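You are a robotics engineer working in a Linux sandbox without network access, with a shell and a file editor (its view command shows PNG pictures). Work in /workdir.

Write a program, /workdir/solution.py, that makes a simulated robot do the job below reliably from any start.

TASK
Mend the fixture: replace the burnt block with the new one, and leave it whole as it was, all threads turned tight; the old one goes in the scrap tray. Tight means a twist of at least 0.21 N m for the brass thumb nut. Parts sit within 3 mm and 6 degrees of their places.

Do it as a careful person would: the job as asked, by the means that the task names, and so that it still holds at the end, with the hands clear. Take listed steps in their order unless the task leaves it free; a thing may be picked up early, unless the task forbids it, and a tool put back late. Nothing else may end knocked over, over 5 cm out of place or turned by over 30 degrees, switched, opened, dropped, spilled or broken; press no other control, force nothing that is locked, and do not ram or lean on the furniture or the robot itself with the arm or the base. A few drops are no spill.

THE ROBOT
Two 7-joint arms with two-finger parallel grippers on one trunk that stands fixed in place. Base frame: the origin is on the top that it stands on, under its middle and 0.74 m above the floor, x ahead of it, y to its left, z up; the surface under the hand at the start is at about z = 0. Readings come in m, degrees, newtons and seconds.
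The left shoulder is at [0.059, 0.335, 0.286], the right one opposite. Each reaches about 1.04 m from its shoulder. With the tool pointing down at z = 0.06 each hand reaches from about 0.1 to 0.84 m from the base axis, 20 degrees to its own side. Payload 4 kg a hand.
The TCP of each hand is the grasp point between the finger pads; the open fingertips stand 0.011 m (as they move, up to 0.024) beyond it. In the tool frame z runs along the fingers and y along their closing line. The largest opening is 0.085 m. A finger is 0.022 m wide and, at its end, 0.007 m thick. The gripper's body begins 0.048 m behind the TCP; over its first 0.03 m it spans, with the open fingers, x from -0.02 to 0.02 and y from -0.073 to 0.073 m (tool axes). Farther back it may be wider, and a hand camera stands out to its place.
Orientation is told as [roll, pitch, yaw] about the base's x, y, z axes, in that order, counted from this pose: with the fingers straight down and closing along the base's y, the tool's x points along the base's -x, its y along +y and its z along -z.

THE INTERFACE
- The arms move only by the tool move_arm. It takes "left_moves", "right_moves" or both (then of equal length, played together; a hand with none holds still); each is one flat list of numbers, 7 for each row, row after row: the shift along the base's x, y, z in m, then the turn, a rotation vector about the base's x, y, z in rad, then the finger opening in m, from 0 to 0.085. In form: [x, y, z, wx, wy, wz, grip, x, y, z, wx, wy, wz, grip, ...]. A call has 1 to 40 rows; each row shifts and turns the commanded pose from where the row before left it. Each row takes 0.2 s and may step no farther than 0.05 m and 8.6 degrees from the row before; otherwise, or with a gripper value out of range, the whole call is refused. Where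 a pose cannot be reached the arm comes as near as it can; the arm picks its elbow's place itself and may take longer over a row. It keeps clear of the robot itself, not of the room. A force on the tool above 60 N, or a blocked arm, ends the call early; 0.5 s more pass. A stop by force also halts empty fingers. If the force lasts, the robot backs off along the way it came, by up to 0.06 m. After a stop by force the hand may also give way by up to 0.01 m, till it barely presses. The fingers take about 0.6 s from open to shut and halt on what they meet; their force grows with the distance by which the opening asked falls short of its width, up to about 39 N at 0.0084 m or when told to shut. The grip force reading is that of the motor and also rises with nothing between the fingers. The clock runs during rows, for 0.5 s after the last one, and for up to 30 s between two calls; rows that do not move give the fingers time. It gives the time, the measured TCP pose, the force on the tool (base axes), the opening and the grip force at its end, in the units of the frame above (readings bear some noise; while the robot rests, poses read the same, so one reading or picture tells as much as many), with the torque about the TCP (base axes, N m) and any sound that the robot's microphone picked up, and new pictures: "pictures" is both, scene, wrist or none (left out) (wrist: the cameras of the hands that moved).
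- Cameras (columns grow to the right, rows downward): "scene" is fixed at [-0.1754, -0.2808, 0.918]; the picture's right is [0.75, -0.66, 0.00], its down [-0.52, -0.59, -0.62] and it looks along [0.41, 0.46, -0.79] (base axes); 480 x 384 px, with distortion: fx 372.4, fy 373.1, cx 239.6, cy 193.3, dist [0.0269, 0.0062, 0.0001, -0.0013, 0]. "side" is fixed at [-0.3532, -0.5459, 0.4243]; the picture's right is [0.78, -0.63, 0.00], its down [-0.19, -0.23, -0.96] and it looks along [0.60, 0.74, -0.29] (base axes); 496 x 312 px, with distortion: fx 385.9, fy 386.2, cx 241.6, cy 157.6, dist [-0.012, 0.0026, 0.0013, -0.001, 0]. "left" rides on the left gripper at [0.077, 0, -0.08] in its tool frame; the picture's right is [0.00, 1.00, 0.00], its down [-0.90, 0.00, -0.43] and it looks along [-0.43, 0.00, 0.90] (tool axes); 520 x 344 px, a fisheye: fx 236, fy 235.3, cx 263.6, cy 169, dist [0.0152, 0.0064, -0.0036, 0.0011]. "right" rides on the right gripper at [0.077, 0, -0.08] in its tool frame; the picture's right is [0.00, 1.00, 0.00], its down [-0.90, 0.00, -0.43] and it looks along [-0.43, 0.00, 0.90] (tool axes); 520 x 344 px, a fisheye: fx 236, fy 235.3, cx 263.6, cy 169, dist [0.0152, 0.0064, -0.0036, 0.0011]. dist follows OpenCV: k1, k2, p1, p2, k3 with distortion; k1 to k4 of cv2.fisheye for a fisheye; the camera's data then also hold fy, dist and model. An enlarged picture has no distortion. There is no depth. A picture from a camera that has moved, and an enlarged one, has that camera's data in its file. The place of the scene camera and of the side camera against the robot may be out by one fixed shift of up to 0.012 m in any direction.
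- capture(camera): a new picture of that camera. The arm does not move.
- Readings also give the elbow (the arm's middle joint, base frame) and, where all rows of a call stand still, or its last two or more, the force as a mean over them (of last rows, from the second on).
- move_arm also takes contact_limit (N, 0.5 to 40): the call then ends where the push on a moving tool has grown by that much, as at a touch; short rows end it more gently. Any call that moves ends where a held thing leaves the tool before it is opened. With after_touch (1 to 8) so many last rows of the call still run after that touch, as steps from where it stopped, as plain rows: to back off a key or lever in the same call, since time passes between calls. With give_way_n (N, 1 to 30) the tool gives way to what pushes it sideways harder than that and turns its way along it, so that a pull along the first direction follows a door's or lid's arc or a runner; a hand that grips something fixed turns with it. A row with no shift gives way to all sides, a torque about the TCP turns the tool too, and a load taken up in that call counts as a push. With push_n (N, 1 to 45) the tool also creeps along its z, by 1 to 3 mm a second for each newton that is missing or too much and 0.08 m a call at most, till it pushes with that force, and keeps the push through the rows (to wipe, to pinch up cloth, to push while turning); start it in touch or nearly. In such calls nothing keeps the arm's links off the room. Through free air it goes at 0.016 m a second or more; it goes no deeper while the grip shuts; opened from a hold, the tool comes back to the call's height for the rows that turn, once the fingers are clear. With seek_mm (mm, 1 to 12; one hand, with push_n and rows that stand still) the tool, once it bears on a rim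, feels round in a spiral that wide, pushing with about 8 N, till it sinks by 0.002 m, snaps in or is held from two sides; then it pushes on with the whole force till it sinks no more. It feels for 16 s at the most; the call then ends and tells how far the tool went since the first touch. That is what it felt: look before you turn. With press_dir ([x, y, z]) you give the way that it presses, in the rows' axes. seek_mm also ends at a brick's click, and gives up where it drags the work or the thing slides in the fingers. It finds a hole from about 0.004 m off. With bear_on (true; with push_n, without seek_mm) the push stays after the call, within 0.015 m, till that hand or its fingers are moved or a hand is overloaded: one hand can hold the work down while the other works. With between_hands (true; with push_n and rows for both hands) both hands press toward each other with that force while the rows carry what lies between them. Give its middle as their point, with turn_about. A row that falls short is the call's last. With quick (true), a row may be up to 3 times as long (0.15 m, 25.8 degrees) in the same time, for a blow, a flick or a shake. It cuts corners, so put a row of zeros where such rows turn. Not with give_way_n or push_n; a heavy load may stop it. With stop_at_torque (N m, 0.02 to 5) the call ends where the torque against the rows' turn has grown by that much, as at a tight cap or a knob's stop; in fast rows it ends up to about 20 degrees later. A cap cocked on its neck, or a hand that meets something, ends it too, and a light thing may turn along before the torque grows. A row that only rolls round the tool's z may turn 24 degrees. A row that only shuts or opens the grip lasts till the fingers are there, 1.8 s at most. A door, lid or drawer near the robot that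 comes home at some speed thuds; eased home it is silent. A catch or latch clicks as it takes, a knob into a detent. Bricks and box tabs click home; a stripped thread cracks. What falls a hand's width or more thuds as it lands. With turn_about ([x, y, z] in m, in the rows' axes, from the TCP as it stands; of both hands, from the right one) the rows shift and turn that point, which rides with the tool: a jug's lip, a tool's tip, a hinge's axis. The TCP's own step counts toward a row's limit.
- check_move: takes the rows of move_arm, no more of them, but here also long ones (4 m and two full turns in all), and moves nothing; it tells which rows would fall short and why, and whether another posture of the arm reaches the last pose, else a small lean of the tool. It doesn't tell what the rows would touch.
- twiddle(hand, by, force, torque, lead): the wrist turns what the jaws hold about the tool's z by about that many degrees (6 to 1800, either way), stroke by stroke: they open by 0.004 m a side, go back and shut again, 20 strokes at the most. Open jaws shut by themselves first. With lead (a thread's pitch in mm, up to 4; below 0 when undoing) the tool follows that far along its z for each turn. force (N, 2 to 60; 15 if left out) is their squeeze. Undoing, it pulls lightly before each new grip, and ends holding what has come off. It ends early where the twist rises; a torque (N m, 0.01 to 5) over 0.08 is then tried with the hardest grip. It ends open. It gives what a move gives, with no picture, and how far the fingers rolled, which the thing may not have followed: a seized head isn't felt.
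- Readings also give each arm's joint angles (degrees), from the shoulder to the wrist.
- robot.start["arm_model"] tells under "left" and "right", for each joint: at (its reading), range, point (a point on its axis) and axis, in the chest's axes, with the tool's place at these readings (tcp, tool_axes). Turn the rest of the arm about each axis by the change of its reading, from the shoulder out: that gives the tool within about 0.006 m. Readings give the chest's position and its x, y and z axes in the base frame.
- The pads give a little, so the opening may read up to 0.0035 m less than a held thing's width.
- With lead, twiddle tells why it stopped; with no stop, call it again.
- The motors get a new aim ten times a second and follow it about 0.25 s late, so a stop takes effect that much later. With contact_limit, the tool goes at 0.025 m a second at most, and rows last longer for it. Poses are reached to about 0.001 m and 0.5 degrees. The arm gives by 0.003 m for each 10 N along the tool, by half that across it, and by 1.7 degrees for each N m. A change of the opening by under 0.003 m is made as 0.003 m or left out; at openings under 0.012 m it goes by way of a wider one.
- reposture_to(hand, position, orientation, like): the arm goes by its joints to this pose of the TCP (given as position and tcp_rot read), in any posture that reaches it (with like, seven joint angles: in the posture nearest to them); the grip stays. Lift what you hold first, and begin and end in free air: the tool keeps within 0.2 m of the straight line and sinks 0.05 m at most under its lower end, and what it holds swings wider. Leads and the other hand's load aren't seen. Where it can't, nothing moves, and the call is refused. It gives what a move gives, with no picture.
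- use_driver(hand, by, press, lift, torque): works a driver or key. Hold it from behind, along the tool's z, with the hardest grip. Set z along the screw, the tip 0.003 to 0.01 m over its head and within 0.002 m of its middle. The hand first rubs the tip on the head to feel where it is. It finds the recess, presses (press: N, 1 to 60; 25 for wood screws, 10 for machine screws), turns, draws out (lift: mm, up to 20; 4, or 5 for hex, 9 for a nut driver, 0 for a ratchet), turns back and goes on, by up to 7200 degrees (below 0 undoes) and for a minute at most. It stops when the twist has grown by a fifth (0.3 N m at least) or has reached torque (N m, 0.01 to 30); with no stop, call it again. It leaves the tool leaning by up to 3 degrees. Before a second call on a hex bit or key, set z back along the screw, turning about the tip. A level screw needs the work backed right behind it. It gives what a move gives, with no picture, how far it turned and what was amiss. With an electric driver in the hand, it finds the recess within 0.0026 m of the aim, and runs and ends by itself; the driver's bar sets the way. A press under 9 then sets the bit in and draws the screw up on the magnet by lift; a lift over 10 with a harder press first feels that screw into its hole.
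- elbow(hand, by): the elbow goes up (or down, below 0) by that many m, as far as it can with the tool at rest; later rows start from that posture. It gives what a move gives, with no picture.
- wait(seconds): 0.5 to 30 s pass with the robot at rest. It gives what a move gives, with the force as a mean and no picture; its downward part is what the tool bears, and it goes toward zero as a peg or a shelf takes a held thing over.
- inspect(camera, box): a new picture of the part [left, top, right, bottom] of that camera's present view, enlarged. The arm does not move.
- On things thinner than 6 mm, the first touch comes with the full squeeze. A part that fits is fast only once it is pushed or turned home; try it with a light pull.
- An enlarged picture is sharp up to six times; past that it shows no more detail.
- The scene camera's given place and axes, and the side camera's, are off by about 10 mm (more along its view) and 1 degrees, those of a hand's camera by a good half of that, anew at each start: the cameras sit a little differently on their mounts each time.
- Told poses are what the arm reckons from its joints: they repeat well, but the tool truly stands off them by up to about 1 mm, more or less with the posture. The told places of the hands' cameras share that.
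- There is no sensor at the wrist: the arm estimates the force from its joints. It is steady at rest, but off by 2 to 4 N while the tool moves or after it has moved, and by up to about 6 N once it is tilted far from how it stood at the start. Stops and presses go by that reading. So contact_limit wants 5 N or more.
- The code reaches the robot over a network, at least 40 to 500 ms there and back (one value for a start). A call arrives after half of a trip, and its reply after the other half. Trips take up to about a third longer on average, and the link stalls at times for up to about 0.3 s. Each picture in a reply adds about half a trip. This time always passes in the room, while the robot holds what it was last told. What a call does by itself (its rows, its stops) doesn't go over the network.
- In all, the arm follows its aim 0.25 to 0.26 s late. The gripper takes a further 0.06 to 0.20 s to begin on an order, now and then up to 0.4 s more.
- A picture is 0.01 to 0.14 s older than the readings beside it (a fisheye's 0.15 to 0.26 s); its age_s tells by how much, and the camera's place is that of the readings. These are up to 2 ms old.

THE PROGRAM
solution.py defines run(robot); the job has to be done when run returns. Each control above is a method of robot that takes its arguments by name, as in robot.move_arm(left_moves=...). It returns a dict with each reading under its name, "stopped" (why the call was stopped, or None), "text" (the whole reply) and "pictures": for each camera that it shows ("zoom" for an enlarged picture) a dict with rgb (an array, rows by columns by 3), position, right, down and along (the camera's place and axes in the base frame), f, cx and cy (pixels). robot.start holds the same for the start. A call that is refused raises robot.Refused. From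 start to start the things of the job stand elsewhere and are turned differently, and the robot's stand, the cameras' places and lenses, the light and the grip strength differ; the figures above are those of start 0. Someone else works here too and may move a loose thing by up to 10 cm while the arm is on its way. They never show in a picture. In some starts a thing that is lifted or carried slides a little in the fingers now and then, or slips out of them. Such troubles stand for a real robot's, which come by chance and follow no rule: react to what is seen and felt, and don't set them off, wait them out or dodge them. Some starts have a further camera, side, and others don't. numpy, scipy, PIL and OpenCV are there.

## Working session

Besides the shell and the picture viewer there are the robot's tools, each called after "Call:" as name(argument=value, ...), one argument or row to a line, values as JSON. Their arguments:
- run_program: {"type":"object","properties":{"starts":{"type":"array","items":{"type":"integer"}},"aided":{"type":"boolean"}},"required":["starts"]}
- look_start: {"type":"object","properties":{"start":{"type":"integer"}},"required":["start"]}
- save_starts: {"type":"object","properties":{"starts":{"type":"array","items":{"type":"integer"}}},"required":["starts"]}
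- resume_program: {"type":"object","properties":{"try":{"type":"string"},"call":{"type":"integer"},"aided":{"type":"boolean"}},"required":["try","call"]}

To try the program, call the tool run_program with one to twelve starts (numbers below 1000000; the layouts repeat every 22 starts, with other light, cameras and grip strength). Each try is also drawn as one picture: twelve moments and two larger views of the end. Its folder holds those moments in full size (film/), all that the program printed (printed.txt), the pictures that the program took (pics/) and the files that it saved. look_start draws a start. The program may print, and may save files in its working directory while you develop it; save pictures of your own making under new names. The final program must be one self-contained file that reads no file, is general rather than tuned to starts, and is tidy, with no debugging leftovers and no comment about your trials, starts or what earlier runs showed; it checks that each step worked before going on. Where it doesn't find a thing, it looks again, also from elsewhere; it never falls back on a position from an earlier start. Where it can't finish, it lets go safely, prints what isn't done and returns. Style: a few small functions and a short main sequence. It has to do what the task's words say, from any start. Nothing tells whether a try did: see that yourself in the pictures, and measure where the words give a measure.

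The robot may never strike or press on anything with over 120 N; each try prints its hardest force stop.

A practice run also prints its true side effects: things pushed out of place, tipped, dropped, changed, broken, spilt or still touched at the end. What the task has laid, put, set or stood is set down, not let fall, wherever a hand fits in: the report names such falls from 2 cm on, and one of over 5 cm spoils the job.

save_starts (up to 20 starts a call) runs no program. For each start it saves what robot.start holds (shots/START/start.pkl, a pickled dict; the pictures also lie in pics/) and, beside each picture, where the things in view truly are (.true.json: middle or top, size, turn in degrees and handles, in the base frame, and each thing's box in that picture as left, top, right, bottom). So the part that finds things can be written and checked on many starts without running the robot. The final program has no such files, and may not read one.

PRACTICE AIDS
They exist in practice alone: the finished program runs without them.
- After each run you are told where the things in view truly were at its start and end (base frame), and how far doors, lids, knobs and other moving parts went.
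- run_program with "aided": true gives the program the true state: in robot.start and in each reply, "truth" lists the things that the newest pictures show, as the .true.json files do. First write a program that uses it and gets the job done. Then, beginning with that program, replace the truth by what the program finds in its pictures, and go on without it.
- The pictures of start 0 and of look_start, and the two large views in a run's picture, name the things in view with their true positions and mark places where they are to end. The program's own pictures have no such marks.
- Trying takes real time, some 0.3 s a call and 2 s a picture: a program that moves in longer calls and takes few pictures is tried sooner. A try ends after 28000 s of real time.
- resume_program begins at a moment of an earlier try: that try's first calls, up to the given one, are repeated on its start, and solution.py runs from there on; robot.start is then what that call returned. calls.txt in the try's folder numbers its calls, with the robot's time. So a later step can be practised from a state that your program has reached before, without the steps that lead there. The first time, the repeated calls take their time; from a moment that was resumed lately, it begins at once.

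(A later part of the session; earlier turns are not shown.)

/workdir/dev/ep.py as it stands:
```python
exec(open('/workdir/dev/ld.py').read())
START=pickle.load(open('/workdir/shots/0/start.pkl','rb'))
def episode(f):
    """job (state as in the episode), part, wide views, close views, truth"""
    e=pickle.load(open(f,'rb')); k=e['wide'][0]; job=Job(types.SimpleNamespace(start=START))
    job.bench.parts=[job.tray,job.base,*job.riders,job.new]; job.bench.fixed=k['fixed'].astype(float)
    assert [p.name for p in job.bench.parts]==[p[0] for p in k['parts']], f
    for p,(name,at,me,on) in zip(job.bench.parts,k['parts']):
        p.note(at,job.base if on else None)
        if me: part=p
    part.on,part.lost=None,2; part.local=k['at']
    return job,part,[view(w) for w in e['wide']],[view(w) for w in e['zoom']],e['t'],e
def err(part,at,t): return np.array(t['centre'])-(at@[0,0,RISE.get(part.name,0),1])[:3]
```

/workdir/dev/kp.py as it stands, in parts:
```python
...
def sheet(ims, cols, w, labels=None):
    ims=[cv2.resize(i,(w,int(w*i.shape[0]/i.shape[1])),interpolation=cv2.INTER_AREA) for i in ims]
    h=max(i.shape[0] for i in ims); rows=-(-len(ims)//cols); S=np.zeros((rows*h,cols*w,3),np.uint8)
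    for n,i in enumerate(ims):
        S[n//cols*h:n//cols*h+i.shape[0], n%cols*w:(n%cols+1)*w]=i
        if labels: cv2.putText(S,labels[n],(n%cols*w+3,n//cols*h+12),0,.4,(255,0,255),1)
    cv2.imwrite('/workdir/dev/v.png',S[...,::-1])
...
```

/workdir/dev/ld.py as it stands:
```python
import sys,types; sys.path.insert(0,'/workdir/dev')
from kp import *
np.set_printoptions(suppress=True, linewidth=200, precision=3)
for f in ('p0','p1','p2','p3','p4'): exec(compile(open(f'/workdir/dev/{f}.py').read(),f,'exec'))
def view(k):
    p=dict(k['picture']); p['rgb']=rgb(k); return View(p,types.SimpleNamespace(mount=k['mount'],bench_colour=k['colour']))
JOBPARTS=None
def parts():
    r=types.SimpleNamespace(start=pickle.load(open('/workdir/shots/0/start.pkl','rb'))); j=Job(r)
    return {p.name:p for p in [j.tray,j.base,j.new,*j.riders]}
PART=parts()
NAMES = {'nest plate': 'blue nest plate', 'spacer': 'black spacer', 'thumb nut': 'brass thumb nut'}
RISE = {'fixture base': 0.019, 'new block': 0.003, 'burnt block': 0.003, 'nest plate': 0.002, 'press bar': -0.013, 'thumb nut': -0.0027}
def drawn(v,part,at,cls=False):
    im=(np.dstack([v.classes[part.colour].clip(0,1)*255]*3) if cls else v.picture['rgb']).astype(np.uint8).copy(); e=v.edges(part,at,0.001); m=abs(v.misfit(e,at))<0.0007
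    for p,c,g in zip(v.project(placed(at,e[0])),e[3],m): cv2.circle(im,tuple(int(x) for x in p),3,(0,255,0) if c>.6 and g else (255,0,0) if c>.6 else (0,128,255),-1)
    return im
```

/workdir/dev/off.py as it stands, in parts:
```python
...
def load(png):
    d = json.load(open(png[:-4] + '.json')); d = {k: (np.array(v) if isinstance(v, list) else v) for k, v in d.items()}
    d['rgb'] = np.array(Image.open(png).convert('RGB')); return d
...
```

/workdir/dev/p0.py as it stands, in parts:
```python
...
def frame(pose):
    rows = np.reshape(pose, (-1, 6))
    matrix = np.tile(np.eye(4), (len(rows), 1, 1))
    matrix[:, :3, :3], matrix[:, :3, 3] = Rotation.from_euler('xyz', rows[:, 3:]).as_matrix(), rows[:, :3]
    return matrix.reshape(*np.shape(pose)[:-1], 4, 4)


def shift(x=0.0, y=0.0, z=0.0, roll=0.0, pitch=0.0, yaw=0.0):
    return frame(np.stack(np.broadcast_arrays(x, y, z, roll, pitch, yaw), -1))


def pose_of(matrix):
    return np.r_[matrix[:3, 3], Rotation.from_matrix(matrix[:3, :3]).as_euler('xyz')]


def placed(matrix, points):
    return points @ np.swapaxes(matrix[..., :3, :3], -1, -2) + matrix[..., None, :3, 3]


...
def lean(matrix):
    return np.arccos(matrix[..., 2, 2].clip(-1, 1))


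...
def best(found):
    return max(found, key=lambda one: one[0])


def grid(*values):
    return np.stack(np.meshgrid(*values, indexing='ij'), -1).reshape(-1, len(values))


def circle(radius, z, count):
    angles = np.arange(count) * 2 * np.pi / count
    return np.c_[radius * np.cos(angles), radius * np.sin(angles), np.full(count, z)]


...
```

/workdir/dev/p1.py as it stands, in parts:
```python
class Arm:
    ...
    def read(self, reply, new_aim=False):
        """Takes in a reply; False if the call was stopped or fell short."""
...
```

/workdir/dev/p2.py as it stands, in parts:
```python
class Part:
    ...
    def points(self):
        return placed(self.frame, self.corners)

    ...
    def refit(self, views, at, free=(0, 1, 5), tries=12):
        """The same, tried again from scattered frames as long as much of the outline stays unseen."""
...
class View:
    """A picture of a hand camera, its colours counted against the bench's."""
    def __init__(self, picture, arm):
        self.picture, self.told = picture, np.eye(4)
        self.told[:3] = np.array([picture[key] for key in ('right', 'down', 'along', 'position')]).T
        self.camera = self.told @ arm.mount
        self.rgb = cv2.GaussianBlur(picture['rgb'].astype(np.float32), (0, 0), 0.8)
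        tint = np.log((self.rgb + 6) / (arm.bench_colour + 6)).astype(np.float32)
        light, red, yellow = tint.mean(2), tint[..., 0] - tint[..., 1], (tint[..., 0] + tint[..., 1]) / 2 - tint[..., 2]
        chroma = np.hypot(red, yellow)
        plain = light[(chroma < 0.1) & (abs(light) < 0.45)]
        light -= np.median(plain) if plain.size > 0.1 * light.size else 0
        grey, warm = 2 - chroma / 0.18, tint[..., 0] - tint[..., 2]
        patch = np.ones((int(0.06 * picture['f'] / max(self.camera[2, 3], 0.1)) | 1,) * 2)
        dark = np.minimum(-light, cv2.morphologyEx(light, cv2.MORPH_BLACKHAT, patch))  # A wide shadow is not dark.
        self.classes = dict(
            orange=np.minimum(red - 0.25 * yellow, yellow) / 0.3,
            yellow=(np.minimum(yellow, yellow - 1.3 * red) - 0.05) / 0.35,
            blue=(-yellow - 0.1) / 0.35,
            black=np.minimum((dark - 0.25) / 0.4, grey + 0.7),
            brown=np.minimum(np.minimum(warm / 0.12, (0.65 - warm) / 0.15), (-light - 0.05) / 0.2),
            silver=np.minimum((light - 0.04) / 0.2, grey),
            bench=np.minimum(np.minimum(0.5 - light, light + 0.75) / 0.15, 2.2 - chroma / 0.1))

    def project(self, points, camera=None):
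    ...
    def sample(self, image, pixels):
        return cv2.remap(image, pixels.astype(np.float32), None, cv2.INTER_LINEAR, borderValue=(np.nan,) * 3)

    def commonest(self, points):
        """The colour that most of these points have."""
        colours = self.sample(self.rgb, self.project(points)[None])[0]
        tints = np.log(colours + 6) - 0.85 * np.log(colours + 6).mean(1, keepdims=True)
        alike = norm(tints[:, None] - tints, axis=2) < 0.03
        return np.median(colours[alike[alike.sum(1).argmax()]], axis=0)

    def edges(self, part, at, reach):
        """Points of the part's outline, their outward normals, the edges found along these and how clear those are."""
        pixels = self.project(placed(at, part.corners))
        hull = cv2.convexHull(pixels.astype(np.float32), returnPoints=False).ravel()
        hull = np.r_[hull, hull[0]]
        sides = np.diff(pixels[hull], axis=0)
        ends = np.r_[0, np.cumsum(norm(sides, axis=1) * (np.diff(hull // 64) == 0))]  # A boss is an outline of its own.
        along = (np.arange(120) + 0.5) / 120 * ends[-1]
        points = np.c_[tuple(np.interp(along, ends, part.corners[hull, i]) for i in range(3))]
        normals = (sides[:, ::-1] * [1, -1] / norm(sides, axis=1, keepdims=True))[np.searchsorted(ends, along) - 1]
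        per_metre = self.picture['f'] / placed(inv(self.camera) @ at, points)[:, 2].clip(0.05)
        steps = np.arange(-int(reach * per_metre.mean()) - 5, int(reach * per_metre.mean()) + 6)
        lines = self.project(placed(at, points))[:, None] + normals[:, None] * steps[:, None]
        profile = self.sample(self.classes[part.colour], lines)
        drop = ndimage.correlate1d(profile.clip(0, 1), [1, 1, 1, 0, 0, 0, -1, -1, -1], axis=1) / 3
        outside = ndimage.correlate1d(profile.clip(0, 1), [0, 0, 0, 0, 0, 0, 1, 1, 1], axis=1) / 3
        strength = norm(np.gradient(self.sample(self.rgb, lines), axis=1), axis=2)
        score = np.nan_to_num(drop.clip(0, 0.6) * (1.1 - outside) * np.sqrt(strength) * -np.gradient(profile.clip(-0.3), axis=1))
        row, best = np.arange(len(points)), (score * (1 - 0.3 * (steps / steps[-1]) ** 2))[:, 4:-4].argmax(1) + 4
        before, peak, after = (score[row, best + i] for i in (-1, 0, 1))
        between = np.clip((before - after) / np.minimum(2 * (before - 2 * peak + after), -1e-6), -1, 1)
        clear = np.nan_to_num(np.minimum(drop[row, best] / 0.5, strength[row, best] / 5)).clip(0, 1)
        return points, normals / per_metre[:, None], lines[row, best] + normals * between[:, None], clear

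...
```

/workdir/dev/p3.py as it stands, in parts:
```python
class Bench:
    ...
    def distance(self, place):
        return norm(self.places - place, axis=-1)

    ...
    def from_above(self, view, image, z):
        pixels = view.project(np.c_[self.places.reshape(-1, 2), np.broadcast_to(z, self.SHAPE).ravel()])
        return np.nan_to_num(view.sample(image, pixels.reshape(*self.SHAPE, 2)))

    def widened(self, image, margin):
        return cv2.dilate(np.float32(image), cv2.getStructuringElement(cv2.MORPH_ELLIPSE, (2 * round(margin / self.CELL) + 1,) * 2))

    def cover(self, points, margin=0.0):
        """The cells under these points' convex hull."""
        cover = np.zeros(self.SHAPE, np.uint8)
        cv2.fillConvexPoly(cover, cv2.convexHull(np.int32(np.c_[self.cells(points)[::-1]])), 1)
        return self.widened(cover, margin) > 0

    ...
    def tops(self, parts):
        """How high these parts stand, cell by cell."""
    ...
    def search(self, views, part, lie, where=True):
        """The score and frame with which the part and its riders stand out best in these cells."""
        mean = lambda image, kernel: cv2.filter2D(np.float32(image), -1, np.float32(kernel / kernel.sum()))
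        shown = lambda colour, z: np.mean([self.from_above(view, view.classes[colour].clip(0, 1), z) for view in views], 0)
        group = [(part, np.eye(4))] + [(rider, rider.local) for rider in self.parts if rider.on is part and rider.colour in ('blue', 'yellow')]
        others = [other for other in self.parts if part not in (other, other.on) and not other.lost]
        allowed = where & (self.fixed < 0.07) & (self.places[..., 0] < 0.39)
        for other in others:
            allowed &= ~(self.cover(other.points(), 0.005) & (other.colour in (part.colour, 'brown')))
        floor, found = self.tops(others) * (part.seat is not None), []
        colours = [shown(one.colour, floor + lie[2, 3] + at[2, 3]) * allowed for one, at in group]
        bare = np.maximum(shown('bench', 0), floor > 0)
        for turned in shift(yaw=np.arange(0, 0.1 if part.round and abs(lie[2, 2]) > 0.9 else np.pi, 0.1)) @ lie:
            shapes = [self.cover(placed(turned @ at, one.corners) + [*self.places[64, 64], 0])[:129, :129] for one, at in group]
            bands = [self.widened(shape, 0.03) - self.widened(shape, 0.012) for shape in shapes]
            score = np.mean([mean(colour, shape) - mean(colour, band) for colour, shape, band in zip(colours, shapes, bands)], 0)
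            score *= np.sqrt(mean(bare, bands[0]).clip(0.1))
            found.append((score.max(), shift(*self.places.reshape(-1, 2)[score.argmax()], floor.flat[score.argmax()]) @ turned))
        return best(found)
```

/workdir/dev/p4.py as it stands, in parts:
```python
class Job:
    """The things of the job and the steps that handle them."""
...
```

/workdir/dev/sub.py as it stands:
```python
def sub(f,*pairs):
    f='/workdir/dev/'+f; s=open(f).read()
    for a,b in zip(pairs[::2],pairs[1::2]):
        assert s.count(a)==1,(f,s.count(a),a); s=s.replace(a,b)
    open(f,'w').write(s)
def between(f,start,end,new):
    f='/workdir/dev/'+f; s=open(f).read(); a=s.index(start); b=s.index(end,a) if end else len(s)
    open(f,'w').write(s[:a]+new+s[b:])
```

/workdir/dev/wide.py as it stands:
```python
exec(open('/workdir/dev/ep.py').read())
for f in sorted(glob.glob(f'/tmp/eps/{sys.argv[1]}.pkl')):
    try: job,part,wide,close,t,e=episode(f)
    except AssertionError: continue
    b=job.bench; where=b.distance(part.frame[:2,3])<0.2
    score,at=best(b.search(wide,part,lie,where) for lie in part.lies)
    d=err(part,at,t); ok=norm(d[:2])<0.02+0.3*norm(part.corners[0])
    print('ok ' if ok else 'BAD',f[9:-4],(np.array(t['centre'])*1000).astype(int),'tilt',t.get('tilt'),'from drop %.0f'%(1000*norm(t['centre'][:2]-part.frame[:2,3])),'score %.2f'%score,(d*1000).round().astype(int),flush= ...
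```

View /workdir/dev/v.png

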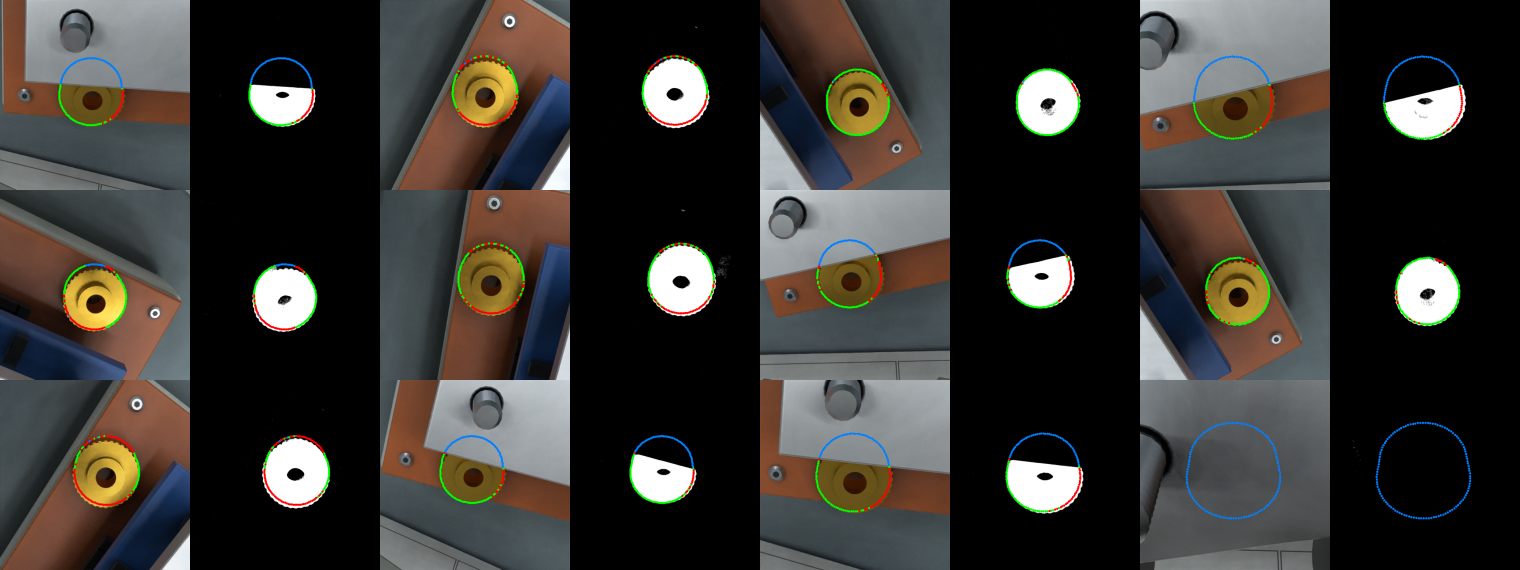

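```bash
cd /workdir; cat > /tmp/a.py <<'E'
exec(open('/workdir/dev/ep.py').read())
PINS=grid(np.linspace(-.026,.026,14),np.linspace(-.009,.009,6),[0.013,0.016])
def speckle(v,pts):
    size=int(0.003*v.picture['f']/norm(pts[0]-v.camera[:3,3]))|1
    im=np.log(v.rgb+6)
    s=sum(cv2.cornerMinEigenVal(np.ascontiguousarray(im[...,c]),max(size,3)) for c in range(3))
    return np.nanmean(np.sqrt(v.sample(s,v.project(pts)[None]).clip(0)))*size
ims=[];lab=[]
for f in sorted(glob.glob('/tmp/eps/*_new.pkl')+glob.glob('/tmp/eps/*_burnt.pkl')):
    try: job,part,wide,close,t,e=episode(f)
    except AssertionError: continue
    if len(close)<3: continue
    b=job.bench; where=b.distance(t['centre'][:2])<0.03
    seen,at=best(part.refit(close,b.search(close,part,lie,where)[1],tries=3) for lie in part.lies)
    r=[np.nanmean([speckle(v,placed(a,PINS)) for v in close]) for a in (at,at@shift(roll=np.pi))]
    print(f[9:-4],'tilt',t['tilt'],'lean %.0f seen %.2f'%(np.degrees(lean(at)),seen),np.round(r,3),'ratio %.2f'%(r[0]/r[1]),close[0].rgb.shape)
    if t['tilt']>45 and seen>.5:
        a=at if r[0]>r[1] else at@shift(roll=np.pi)
        im=close[1].picture['rgb'].copy()
        for p in close[1].project(placed(a,PINS[::7])): cv2.circle(im,tuple(int(x) for x in p),3,(255,0,0),-1)
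        ims.append(im); lab.append(f[9:-4])
sheet(ims,7,200,lab)
E
python3 /tmp/a.py
```

```text
026_31_133_new tilt 0 lean 0 seen 1.00 [0.623 0.455] ratio 1.37 (520, 520, 3)
026_35_210_burnt tilt 180 lean 180 seen 0.53 [0.121 0.128] ratio 0.94 (520, 520, 3)
026_35_216_burnt tilt 180 lean 180 seen 0.49 [0.103 0.121] ratio 0.86 (520, 520, 3)
026_35_231_new tilt 0 lean 180 seen 0.46 [0.422 0.691] ratio 0.61 (520, 520, 3)
026_37_056_burnt tilt 0 lean 0 seen 0.62 [0.554 0.453] ratio 1.22 (520, 520, 3)
026_41_005_new tilt 0 lean 0 seen 1.00 [0.588 0.402] ratio 1.46 (520, 520, 3)
026_41_011_new tilt 0 lean 0 seen 0.99 [0.544 0.427] ratio 1.27 (520, 520, 3)
026_41_301_burnt tilt 0 lean 180 seen 0.11 [0.097 0.104] ratio 0.94 (520, 520, 3)
026_41_307_burnt tilt 0 lean 0 seen 0.00 [nan nan] ratio nan (520, 520, 3)
026_46_389_burnt tilt 0 lean 0 seen 0.00 [nan nan] ratio nan (520, 520, 3)
026_46_395_burnt tilt 0 lean 0 seen 0.00 [nan nan] ratio nan (520, 520, 3)
026_46_453_new tilt 0 lean 0 seen 1.00 [0.598 0.442] ratio 1.35 (520, 520, 3)
026_54_190_burnt tilt 0 lean 0 seen 0.66 [0.74  0.527] ratio 1.41 (520, 520, 3)
026_54_212_new tilt 180 lean 180 seen 1.00 [0.132 0.144] ratio 0.92 (520, 520, 3)
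028_48_038_new tilt 0 lean 0 seen 1.00 [0.497 0.363] ratio 1.37 (520, 520, 3)
028_60_044_new tilt 0 lean 0 seen 0.98 [0.689 0.477] ratio 1.45 (520, 520, 3)
029_68_008_new tilt 0 lean 0 seen 1.00 [0.671 0.46 ] ratio 1.46 (520, 520, 3)
029_73_091_burnt tilt 0 lean 0 seen 0.47 [0.51  0.369] ratio 1.38 (520, 520, 3)
029_73_098_burnt tilt 0 lean 0 seen 0.39 [0.51  0.372] ratio 1.37 (520, 520, 3)
029_79_065_burnt tilt 14 lean 0 seen 0.47 [0.618 0.41 ] ratio 1.51 (520, 520, 3)
029_79_071_burnt tilt 14 lean 90 seen 0.11 [1.049 1.03 ] ratio 1.02 (520, 520, 3)
029_86_014_new tilt 0 lean 0 seen 1.00 [0.531 0.354] ratio 1.50 (520, 520, 3)/tmp/a.py:7: RuntimeWarning: Mean of empty slice
  return np.nanmean(np.sqrt(v.sample(s,v.project(pts)[None]).clip(0)))*size
/tmp/a.py:15: RuntimeWarning: Mean of empty slice
  r=[np.nanmean([speckle(v,placed(a,PINS)) for v in close]) for a in (at,at@shift(roll=np.pi))]
```

View /workdir/dev/v.png

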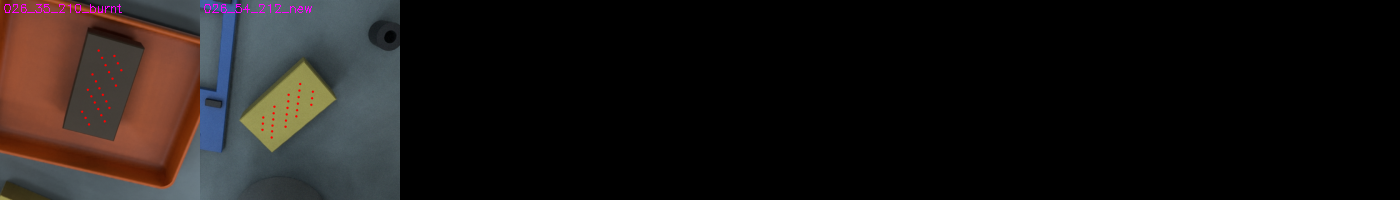

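```bash
cd /workdir/dev; mkdir -p old8; cp p?.py old8/; cat sub.py; cat > /tmp/e.py <<'E'
import sys; sys.path.insert(0,'/workdir/dev')
from sub import *
sub('p2.py',
"""            black=np.minimum((dark - 0.25) / 0.4, grey + 0.7),""",
"""            black=np.minimum(np.minimum((dark - 0.25) / 0.4, grey + 0.7), (0.22 - warm) / 0.1),""",
"""    def edges(self, part, at, reach):""",
"""    def pins(self, at):
        \"\"\"How much the speckles on a block in that frame speak for its pins being on that side.\"\"\"
        sight = self.camera[:3, 3] - at[:3, 3]
        size, image = int(0.003 * self.picture['f'] / norm(sight)) | 1, np.log(self.rgb + 6)
        speckles = size * np.sqrt(sum(cv2.cornerMinEigenVal(layer, size) for layer in cv2.split(image)).clip(0))
        pixels = self.project(placed(at, grid(np.linspace(-0.026, 0.026, 14), np.linspace(-0.009, 0.009, 6), [0.013, 0.016])))
        return np.nan_to_num(self.sample(speckles, pixels[None]) - 0.3).mean() * max(0.2 + at[:3, 2] @ sight / norm(sight), 0)

    def edges(self, part, at, reach):""")
E
python3 /tmp/e.py; cat > /tmp/a.py <<'E'
exec(open('/workdir/dev/ep.py').read())
import json
R='/workdir/runs/030_start102/pics/'
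print(json.load(open(R+'343_zoom.json')))
E
python3 /tmp/a.py
```

```text
def sub(f,*pairs):
    f='/workdir/dev/'+f; s=open(f).read()
    for a,b in zip(pairs[::2],pairs[1::2]):
        assert s.count(a)==1,(f,s.count(a),a); s=s.replace(a,b)
    open(f,'w').write(s)
def between(f,start,end,new):
    f='/workdir/dev/'+f; s=open(f).read(); a=s.index(start); b=s.index(end,a) if end else len(s)
    open(f,'w').write(s[:a]+new+s[b:])
{'position': [0.1938, -0.1196, 0.2624], 'right': [0.2607, -0.9655, 0.0001], 'down': [-0.8725, -0.2356, 0.428], 'along': [-0.4133, -0.1116, -0.9038], 'f': 894.8, 'cx': 179.5, 'cy': 448.8, 'age_s': 0.166}
```

```bash
cd /workdir/dev; cat > /tmp/a.py <<'E'
exec(open('/workdir/dev/ep.py').read())
import json
R='/workdir/runs/030_start102/pics/'
def pic(n):
    f=glob.glob(R+f'{n:03d}_*.png')[0]; p=json.load(open(f[:-3]+'json')); p['rgb']=cv2.imread(f)[...,::-1].copy(); return p
arm=types.SimpleNamespace(mount=np.eye(4),bench_colour=np.ones(3))
f=sorted(glob.glob(R+'*_left.png'))[1]; v=View(pic(int(f.split('/')[-1][:3])),arm); arm.bench_colour=v.commonest(grid(np.linspace(-0.03, 0.3, 20), np.linspace(-0.35, 0.35, 50) +.25, [0]))
job=Job(types.SimpleNamespace(start=START)); b=job.bench; part=job.new; F=shift(roll=np.pi); ims=[]
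for ns in [(338,343,346),(350,),(353,),(372,),(387,),(430,433,440),(463,),(485,491,497),(531,536,542),(579,584,589),(594,),(641,647,653)]:
    vs=[View(pic(n),arm) for n in ns]
    seen,at=best(part.refit(vs,b.search(vs,part,lie)[1],tries=3) for lie in part.lies)
    r=[sum(v.pins(a) for v in vs) for a in (at,at@F)]; a=at if r[0]>r[1] else at@F
    print(ns,'seen %.2f'%seen,pose_of(at).round(2),np.round(r,2))
    v=vs[-1]; im=v.picture['rgb'].copy()
    for p in v.project(placed(a,grid([-.02,0,.02],[-.008,.008],[.018]))): cv2.circle(im,tuple(int(x) for x in p),5,(255,0,0),-1)
    ims.append(im)
sheet(ims,6,200)
for f in sorted(glob.glob('/tmp/eps/*_new.pkl')+glob.glob('/tmp/eps/*_burnt.pkl')):
    try: job,part,wide,close,t,e=episode(f)
    except AssertionError: continue
    if len(close)<3: continue
    b=job.bench; where=b.distance(t['centre'][:2])<0.03
    seen,at=best(part.refit(close,b.search(close,part,lie,where)[1],tries=3) for lie in part.lies)
    if seen>.3: print(f[9:-4],'tilt',t['tilt'],'lean %.0f seen %.2f'%(np.degrees(lean(at)),seen),np.round([sum(v.pins(a) for v in close) for a in (at,at@F)],2))
E
python3 /tmp/a.py
```

```text
(338, 343, 346) seen 0.29 [ 0.14 -0.16  0.01  0.    0.    2.34] [0.46 0.  ]
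(350,) seen 0.40 [ 0.14 -0.17  0.02  3.14  0.   -0.81] [0.   0.69]
(353,) seen 0.42 [ 0.13 -0.18  0.01  0.    0.    2.33] [0.71 0.  ]
(372,) seen 0.76 [ 0.31 -0.5   0.02  1.57  0.   -3.14] [-0.05  0.07]
(387,) seen 0.56 [ 0.31 -0.5   0.02  1.57  0.   -3.14] [0.   0.12]
(430, 433, 440) seen 0.30 [ 0.12  0.18  0.02 -3.14  0.   -2.87] [ 0.   -0.63]
(463,) seen 0.57 [ 0.24 -0.47  0.02  1.57  0.    2.88] [0.  0.1]
(485, 491, 497) seen 0.13 [ 0.24 -0.48  0.02  3.14  0.   -0.26] [ 0.   -0.35]
(531, 536, 542) seen 0.36 [ 0.25 -0.48  0.02  1.57  0.    2.88] [-0.34  0.  ]
(579, 584, 589) seen 0.31 [ 0.24 -0.48  0.02  1.57  0.    2.89] [-0.35  0.  ]
(594,) seen 0.62 [ 0.24 -0.47  0.02  1.57  0.    2.88] [0.01 0.09]
(641, 647, 653) seen 0.30 [ 0.09 -0.23  0.02  3.14  0.   -0.79] [ 0.  -0.6]
026_31_133_new tilt 0 lean 0 seen 1.00 [1.11 0.  ]
026_35_210_burnt tilt 180 lean 180 seen 0.53 [ 0.   -0.63]
026_35_216_burnt tilt 180 lean 180 seen 0.49 [ 0.   -0.63]
026_35_231_new tilt 0 lean 180 seen 0.46 [0.  0.9]
026_37_056_burnt tilt 0 lean 0 seen 0.62 [0.88 0.  ]
026_41_005_new tilt 0 lean 0 seen 1.00 [0.79 0.  ]
026_41_011_new tilt 0 lean 0 seen 0.99 [0.84 0.  ]
026_46_453_new tilt 0 lean 0 seen 1.00 [1.04 0.  ]
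026_54_190_burnt tilt 0 lean 0 seen 0.66 [1.28 0.  ]
026_54_212_new tilt 180 lean 180 seen 1.00 [ 0.   -0.55]
028_48_038_new tilt 0 lean 0 seen 1.00 [0.68 0.  ]
028_60_044_new tilt 0 lean 0 seen 0.98 [1.34 0.  ]
029_68_008_new tilt 0 lean 0 seen 1.00 [1.28 0.  ]
029_73_091_burnt tilt 0 lean 0 seen 0.47 [0.55 0.  ]
029_73_098_burnt tilt 0 lean 0 seen 0.39 [0.55 0.  ]
029_79_065_burnt tilt 14 lean 0 seen 0.47 [1.12 0.  ]
029_86_014_new tilt 0 lean 0 seen 1.00 [0.81 0.  ]
```

View /workdir/dev/v.png

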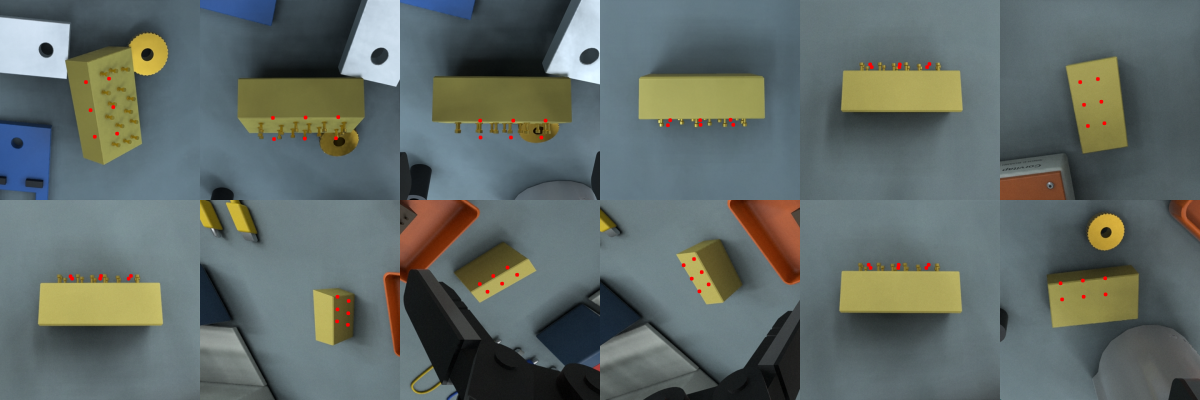

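```bash
cd /workdir/dev; cat > /tmp/e.py <<'E'
import sys; sys.path.insert(0,'/workdir/dev')
from sub import *
sub('p3.py',
"""        allowed = where & (self.fixed < 0.07) & (self.places[..., 0] < 0.39)
        for other in others:
            allowed &= ~(self.cover(other.points(), 0.005) & (other.colour in (part.colour, 'brown')))
        floor, found = self.tops(others) * (part.seat is not None), []
""",
"""        floor, found = self.tops(others) * (part.seat is not None), []
        allowed = where * (self.places[..., 0] < 0.39) * np.select([self.fixed == 0, self.fixed < 0.07], [1, 0.6])
        for other in others:
            if other.colour in (part.colour, 'brown'):
                allowed[self.cover(other.points(), 0.005) & (floor <= other.points()[:, 2].max())] = 0
""")
E
python3 /tmp/e.py; cd ..; (python3 dev/wide.py '026*' > /tmp/w1.txt &  python3 dev/wide.py '02[7-9]*' > /tmp/w2.txt; wait); cat /tmp/w1.txt /tmp/w2.txt > /tmp/w3.txt; grep -c ^ok /tmp/w3.txt; grep BAD /tmp/w3.txt
```

```text
111
BAD 026_30_084_spacer [119 -54  15] tilt 0 from drop 19 score 0.82 [-106  -17  -85]
BAD 026_31_095_spacer [248 169   9] tilt 90 from drop 36 score 0.82 [ 85  44 -91]
BAD 026_35_135_spacer [154 189  67] tilt 0 from drop 46 score 0.83 [-51  54 -33]
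BAD 026_37_043_spacer [223  86 100] tilt 0 from drop 26 score 0.81 [ 51 -54   5]
BAD 026_38_027_spacer [147  71 100] tilt 0 from drop 1 score 0.25 [ -20 -144  -51]
BAD 026_41_083_nut [204  94 133] tilt 0 from drop 186 score 0.40 [ -22 -154  120]
BAD 026_41_094_bar [168  28 112] tilt 0 from drop 56 score 0.56 [ 52 -86 101]
BAD 026_41_100_bar [168  28 112] tilt 0 from drop 98 score 0.55 [ 52 -89 101]
BAD 026_41_234_plate [168  28  83] tilt 0 from drop 216 score 0.46 [-32 126  77]
BAD 026_41_240_plate [168  28  83] tilt 0 from drop 133 score 0.48 [-32 133  77]
BAD 026_41_301_burnt [168  28  67] tilt 0 from drop 127 score 0.74 [-52  85  52]
BAD 026_41_307_burnt [168  28  67] tilt 0 from drop 127 score 0.79 [-54  85  47]
BAD 026_46_201_spacer [135 640 100] tilt 0 from drop 0 score 0.23 [ -62 -178   85]
BAD 026_46_207_spacer [135 640 100] tilt 0 from drop 0 score 0.23 [ 25 -40  85]
BAD 026_46_327_plate [144 566  83] tilt 0 from drop 1 score 0.09 [ -9  83 -75]
BAD 026_46_333_plate [144 566  83] tilt 0 from drop 1 score 0.11 [  9 -77 -75]
BAD 026_46_389_burnt [144 566  67] tilt 0 from drop 1 score 0.18 [ -9 153  31]
BAD 026_46_395_burnt [144 566  67] tilt 0 from drop 1 score 0.18 [157  94  31]
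BAD 026_54_006_nut [  -8  -50 -727] tilt 90 from drop 292 score 0.16 [-191  -16 -865]
BAD 026_54_014_nut [  -8  -50 -727] tilt 90 from drop 191 score 0.24 [-168 -125 -740]
BAD 029_66_021_bar [305 210  22] tilt 119 from drop 63 score 0.41 [-48  77  11]
BAD 029_66_027_bar [305 210  22] tilt 119 from drop 63 score 0.42 [-48  62  11]
BAD 029_67_026_nut [208  30 133] tilt 0 from drop 68 score 0.96 [  2 -61 120]
BAD 029_67_037_bar [212 -45 112] tilt 0 from drop 73 score 0.68 [-124  -24  101]
BAD 029_67_043_bar [212 -45 112] tilt 0 from drop 138 score 0.66 [-124  -22  101]
BAD 029_74_029_bar [238 -35 103] tilt 90 from drop 23 score 0.37 [-120  -76   92]
BAD 029_74_035_bar [238 -35 103] tilt 90 from drop 23 score 0.29 [-120  -78   92]
BAD 029_77_011_nut [ 950 -459 -727] tilt 90 from drop 801 score 0.37 [ 729 -434 -792]
BAD 029_77_017_nut [ 950 -459 -727] tilt 90 from drop 801 score 0.44 [ 737 -426 -825]
BAD 029_86_075_plate [160  77 116] tilt 10 from drop 42 score 0.29 [48 57 58]
BAD 029_86_081_plate [160  77 116] tilt 10 from drop 42 score 0.33 [ 38 104 110]
```

```bash
cd /workdir; cat > dev/show.py <<'E'
exec(open('/workdir/dev/ep.py').read())
ims=[]
for f in sys.argv[1:]:
    job,part,wide,close,t,e=episode(f'/tmp/eps/{f}.pkl'); b=job.bench
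    score,at=best(b.search(wide,part,lie,b.distance(part.frame[:2,3])<0.2) for lie in part.lies)
    for v in wide[:2]:
        for im in (v.picture['rgb'].copy(),np.dstack([v.classes[part.colour].clip(0,1)*255]*3).astype(np.uint8)):
            cv2.polylines(im,[cv2.convexHull(np.int32(v.project(placed(at,part.corners))))],True,(255,0,0),1)
            cv2.circle(im,tuple(int(x) for x in v.project(np.array([t['centre']]))[0]),3,(0,255,0),-1); ims.append(im)
sheet(ims,4,400)
E
python3 dev/show.py 026_30_084_spacer 026_35_135_spacer 029_67_026_nut 029_67_037_bar 029_86_075_plate
```

```text
(no output)
```

View /workdir/dev/v.png

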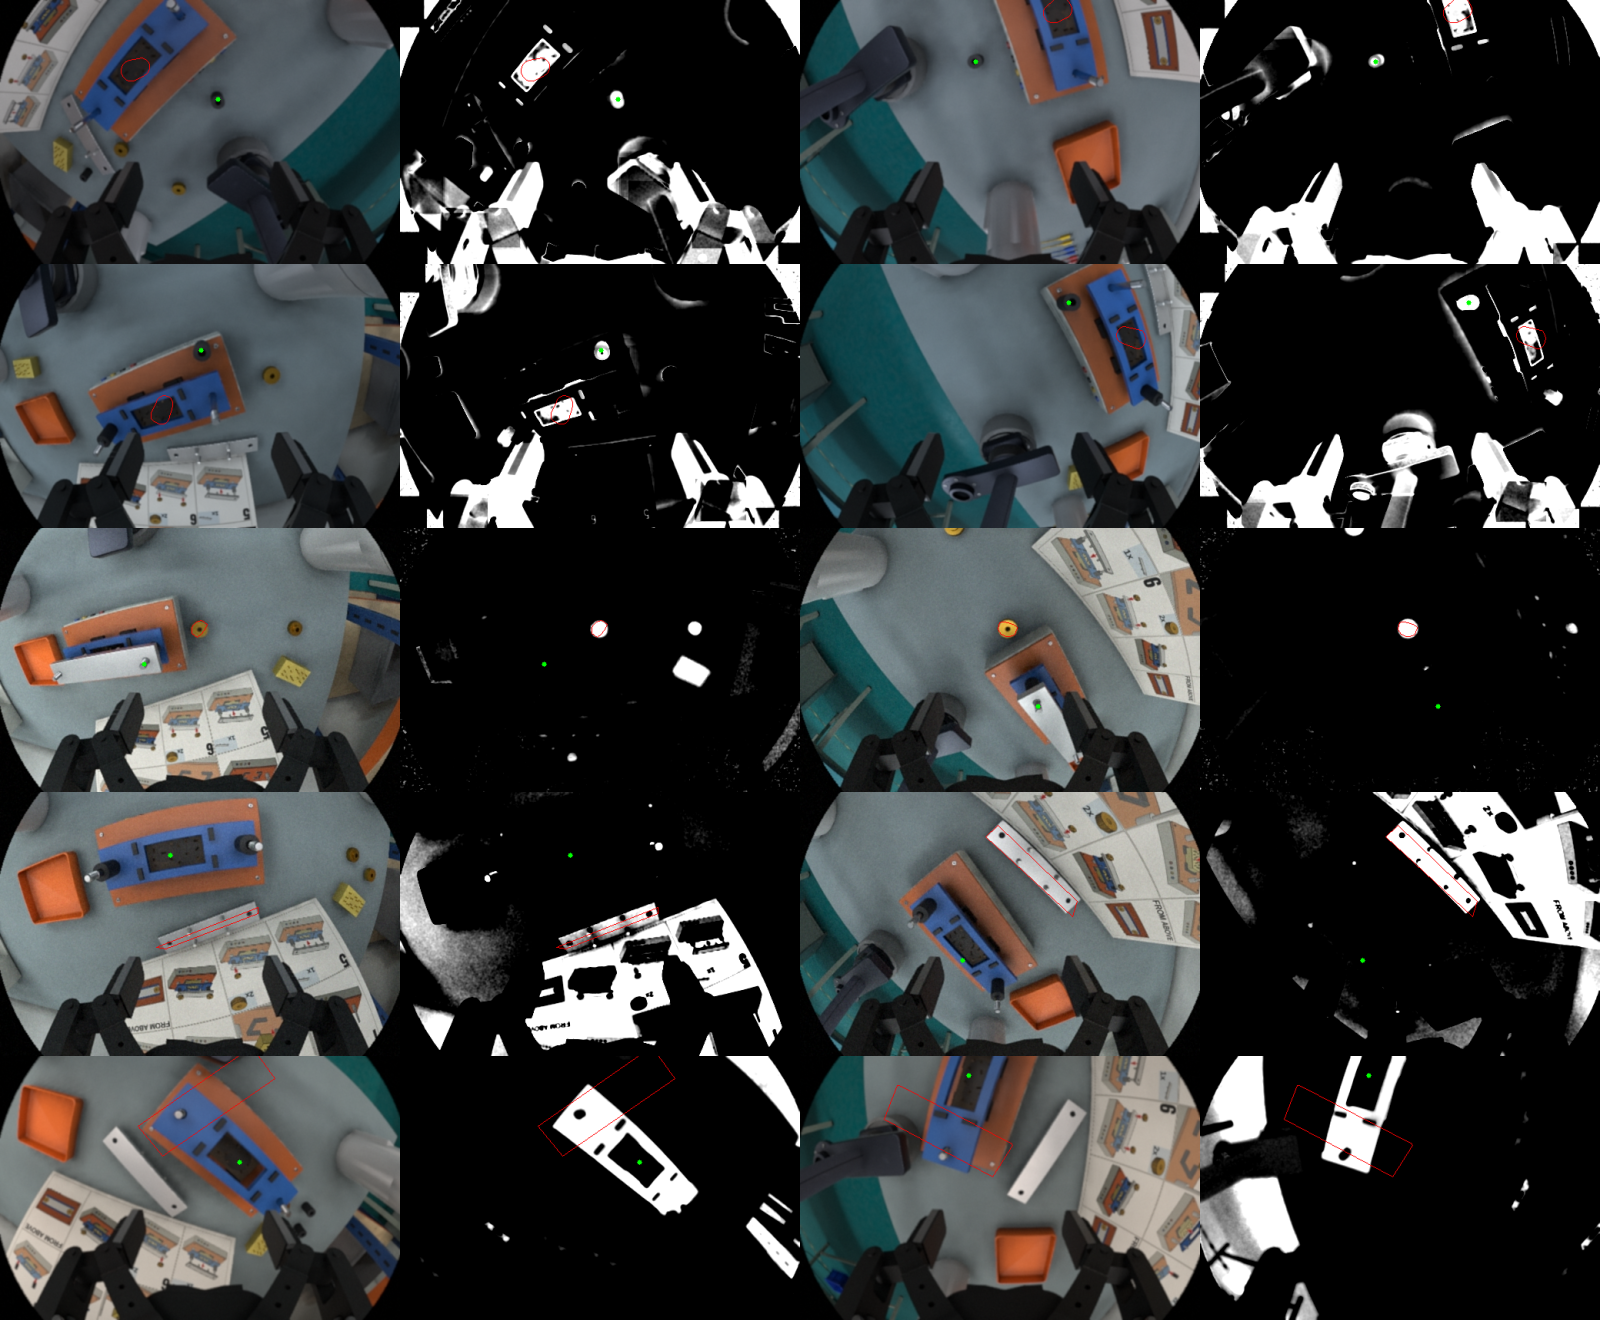

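```bash
cd /workdir/dev; cat > /tmp/e.py <<'E'
import sys; sys.path.insert(0,'/workdir/dev')
from sub import *
between('p3.py',"    def search(self",None,'''    def search(self, views, part, lie, where=True, level=None):
        """The score and frame with which the part and its riders stand out best in these cells, on that level or else on what lies there."""
        mean = lambda image, kernel: cv2.filter2D(np.float32(image), -1, np.float32(kernel / kernel.sum()))
        shown = lambda colour, z: np.mean([self.from_above(view, view.classes[colour].clip(0, 1), z) for view in views], 0)
        group = [(part, np.eye(4))] + [(rider, rider.local) for rider in self.parts if rider.on is part and rider.colour in ('blue', 'yellow')]
        others = [other for other in self.parts if part not in (other, other.on) and not other.lost]
        tops, found = self.tops(others) * (part.seat is not None), []
        floor = tops if level is None else np.full(self.SHAPE, level)
        trust = where * (self.places[..., 0] < 0.39) * np.select([self.fixed == 0, self.fixed < 0.07], [1, 0.6])
        for other in others:
            if other.colour == part.colour:
                trust[self.cover(other.points(), 0.005)] = 0
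            elif other.colour == 'brown' and part.colour == 'black':  # The scorch is black, too.
                trust[self.cover(other.points(), 0.005)] *= 0.45
        colours = [shown(one.colour, floor + lie[2, 3] + at[2, 3]) * trust for one, at in group]
        bare = np.maximum(shown('bench', 0), tops > 0)
        for turned in shift(yaw=np.arange(0, 0.1 if part.round and abs(lie[2, 2]) > 0.9 else np.pi, 0.1)) @ lie:
            shapes = [self.cover(placed(turned @ at, one.corners) + [*self.places[64, 64], 0])[:129, :129] for one, at in group]
            bands = [self.widened(shape, 0.03) - self.widened(shape, 0.012) for shape in shapes]
            score = np.mean([mean(colour, shape) - mean(colour, band) for colour, shape, band in zip(colours, shapes, bands)], 0)
            score *= np.sqrt(mean(bare, bands[0]).clip(0.1))
            found.append((score.max(), shift(*self.places.reshape(-1, 2)[score.argmax()], floor.flat[score.argmax()]) @ turned))
        return best(found)
''')
E
python3 /tmp/e.py; cd ..; rm /tmp/eps/026_41_{083,094,100,234,240,301,307}* /tmp/eps/026_46_{201,207,327,333,389,395}* /tmp/eps/026_54_0{06,14}_nut* /tmp/eps/029_77_01[17]* /tmp/eps/029_67_0{26,37,43}*
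cat > dev/wide.py <<'E'
exec(open('/workdir/dev/ep.py').read())
for f in sorted(glob.glob(f'/tmp/eps/{sys.argv[1]}.pkl')):
    try: job,part,wide,close,t,e=episode(f)
    except AssertionError: continue
    b=job.bench; where=b.distance(part.frame[:2,3])<0.2
    found=[b.search(wide,part,lie,where) for lie in part.lies]
    high=[b.search(wide,part,part.lies[0],where&b.cover(job.base.points(),0.04),z) for z in (0.05,0.09,0.13)*(part in(job.plate,job.bar))]
    score,at=best(found+high)
    d=err(part,at,t); ok=norm(d[:2])<0.02+0.3*norm(part.corners[0])
    print('ok ' if ok else 'BAD',f[9:-4],(np.array(t['centre'])*1000).astype(int),'tilt',t.get('tilt'),'score %.2f'%score,(d*1000).round().astype(int),'%.2f'%best(found)[0],[round(float(h[0]),2) for h in high],flush=True)
E
(python3 dev/wide.py '026*' > /tmp/w1.txt &  python3 dev/wide.py '02[7-9]*' > /tmp/w2.txt; wait); cat /tmp/w1.txt /tmp/w2.txt > /tmp/w3.txt; grep -c ^ok /tmp/w3.txt; grep BAD /tmp/w3.txt; grep -E "plate|bar" /tmp/w3.txt | awk '$5+0>40 || $6+0>40 || /tilt [1-9]/' | head -40
```

```text
115
BAD 029_66_021_bar [305 210  22] tilt 119 score 0.41 [-48  77  11] 0.41 [0.15, 0.14, 0.19]
BAD 029_66_027_bar [305 210  22] tilt 119 score 0.42 [-48  62  11] 0.42 [0.22, 0.15, 0.24]
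BAD 029_71_058_spacer [242  64  93] tilt 97 score 0.27 [ 22 122  26] 0.27 []
BAD 029_71_064_spacer [242  64  93] tilt 97 score 0.30 [ -11 -133   78] 0.30 []
BAD 029_74_029_bar [238 -35 103] tilt 90 score 0.37 [-120  -76   92] 0.37 [0.22, 0.27, 0.26]
BAD 029_74_035_bar [238 -35 103] tilt 90 score 0.31 [-85 -55 -40] 0.29 [0.19, 0.22, 0.31]
BAD 029_75_032_spacer [159 117  93] tilt 82 score 0.46 [ -6 107  31] 0.46 []
ok  026_30_029_bar [265 139  13] tilt 180 score 0.53 [3 7 2] 0.53 [0.06, 0.1, 0.06]
ok  026_30_035_bar [265 139  13] tilt 180 score 0.57 [3 7 2] 0.57 [0.05, 0.11, 0.05]
ok  026_30_064_bar [257 168  29] tilt 176 score 0.61 [ 7 11 18] 0.61 [0.05, 0.07, 0.05]
ok  026_30_070_bar [257 168  29] tilt 176 score 0.48 [ 7  9 18] 0.48 [0.09, 0.1, 0.1]
ok  026_30_141_bar [258 167  13] tilt 180 score 0.61 [6 8 2] 0.61 [0.02, 0.06, 0.04]
ok  026_30_147_bar [258 167  13] tilt 180 score 0.58 [8 5 2] 0.58 [0.05, 0.09, 0.06]
ok  026_35_068_bar [363 173  13] tilt 180 score 0.26 [13  6  2] 0.26 [0.01, 0.06, 0.09]
ok  026_35_074_bar [363 173  13] tilt 180 score 0.31 [13 -2  2] 0.31 [0.13, 0.18, 0.18]
ok  026_35_245_plate [185 119  73] tilt 39 score 0.55 [10 -1 15] 0.55 [0.54, 0.44, 0.21]
ok  026_35_253_plate [183 119  72] tilt 37 score 0.60 [-2 -1 16] 0.60 [0.6, 0.51, 0.25]
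ok  026_46_128_bar [144 566 112] tilt 0 score 0.76 [  4 -12   9] 0.67 [0.75, 0.76, 0.42]
ok  026_46_135_bar [144 566 124] tilt 7 score 0.77 [  6 -16  21] 0.62 [0.63, 0.77, 0.5]
ok  026_46_141_bar [144 566 124] tilt 7 score 0.51 [ -1 -12  21] 0.46 [0.48, 0.51, 0.35]
ok  026_46_155_bar [144 566 126] tilt 7 score 0.60 [  6 -22  23] 0.48 [0.44, 0.6, 0.4]
ok  026_46_161_bar [144 566 126] tilt 7 score 0.50 [ -4 -16  23] 0.47 [0.47, 0.5, 0.36]
ok  028_63_054_plate [ 21 162   6] tilt 0 score 0.65 [-2  0  0] 0.65 [0.0, 0.0, 0.01]
BAD 029_66_021_bar [305 210  22] tilt 119 score 0.41 [-48  77  11] 0.41 [0.15, 0.14, 0.19]
BAD 029_66_027_bar [305 210  22] tilt 119 score 0.42 [-48  62  11] 0.42 [0.22, 0.15, 0.24]
ok  029_73_024_bar [327 169  13] tilt 180 score 0.83 [12  2  2] 0.83 [0.24, 0.28, 0.22]
ok  029_73_030_bar [313 194  13] tilt 180 score 0.72 [11  7  2] 0.72 [0.2, 0.29, 0.18]
ok  029_73_036_bar [313 194  13] tilt 180 score 0.77 [ 8 10  2] 0.77 [0.15, 0.16, 0.16]
BAD 029_74_029_bar [238 -35 103] tilt 90 score 0.37 [-120  -76   92] 0.37 [0.22, 0.27, 0.26]
BAD 029_74_035_bar [238 -35 103] tilt 90 score 0.31 [-85 -55 -40] 0.29 [0.19, 0.22, 0.31]
ok  029_79_030_plate [86 22 18] tilt 7 score 0.66 [ 1  5 12] 0.66 [0.0, 0.07, 0.12]
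ok  029_79_036_plate [109  49  16] tilt 23 score 0.72 [ 2  2 10] 0.72 [0.17, 0.13, 0.1]
ok  029_79_054_plate [ 70 108   6] tilt 0 score 0.59 [0 0 0] 0.59 [0.03, 0.03, 0.02]
ok  029_86_075_plate [160  77 116] tilt 10 score 0.50 [ 5  9 20] 0.31 [0.31, 0.5, 0.42]
ok  029_86_081_plate [160  77 116] tilt 10 score 0.59 [ 2  7 20] 0.37 [0.34, 0.59, 0.5]
ok  029_86_095_plate [224   6  26] tilt 63 score 0.46 [ 6 -1 20] 0.46 [0.37, 0.24, 0.13]
ok  029_86_101_plate [224   6  26] tilt 63 score 0.43 [ 4  4 20] 0.43 [0.33, 0.23, 0.14]
ok  029_86_107_plate [230  19  21] tilt 39 score 0.55 [ 2 -1 15] 0.55 [0.4, 0.26, 0.14]
ok  029_86_113_plate [230  19  21] tilt 39 score 0.61 [ 2 -1 15] 0.61 [0.44, 0.26, 0.12]
```

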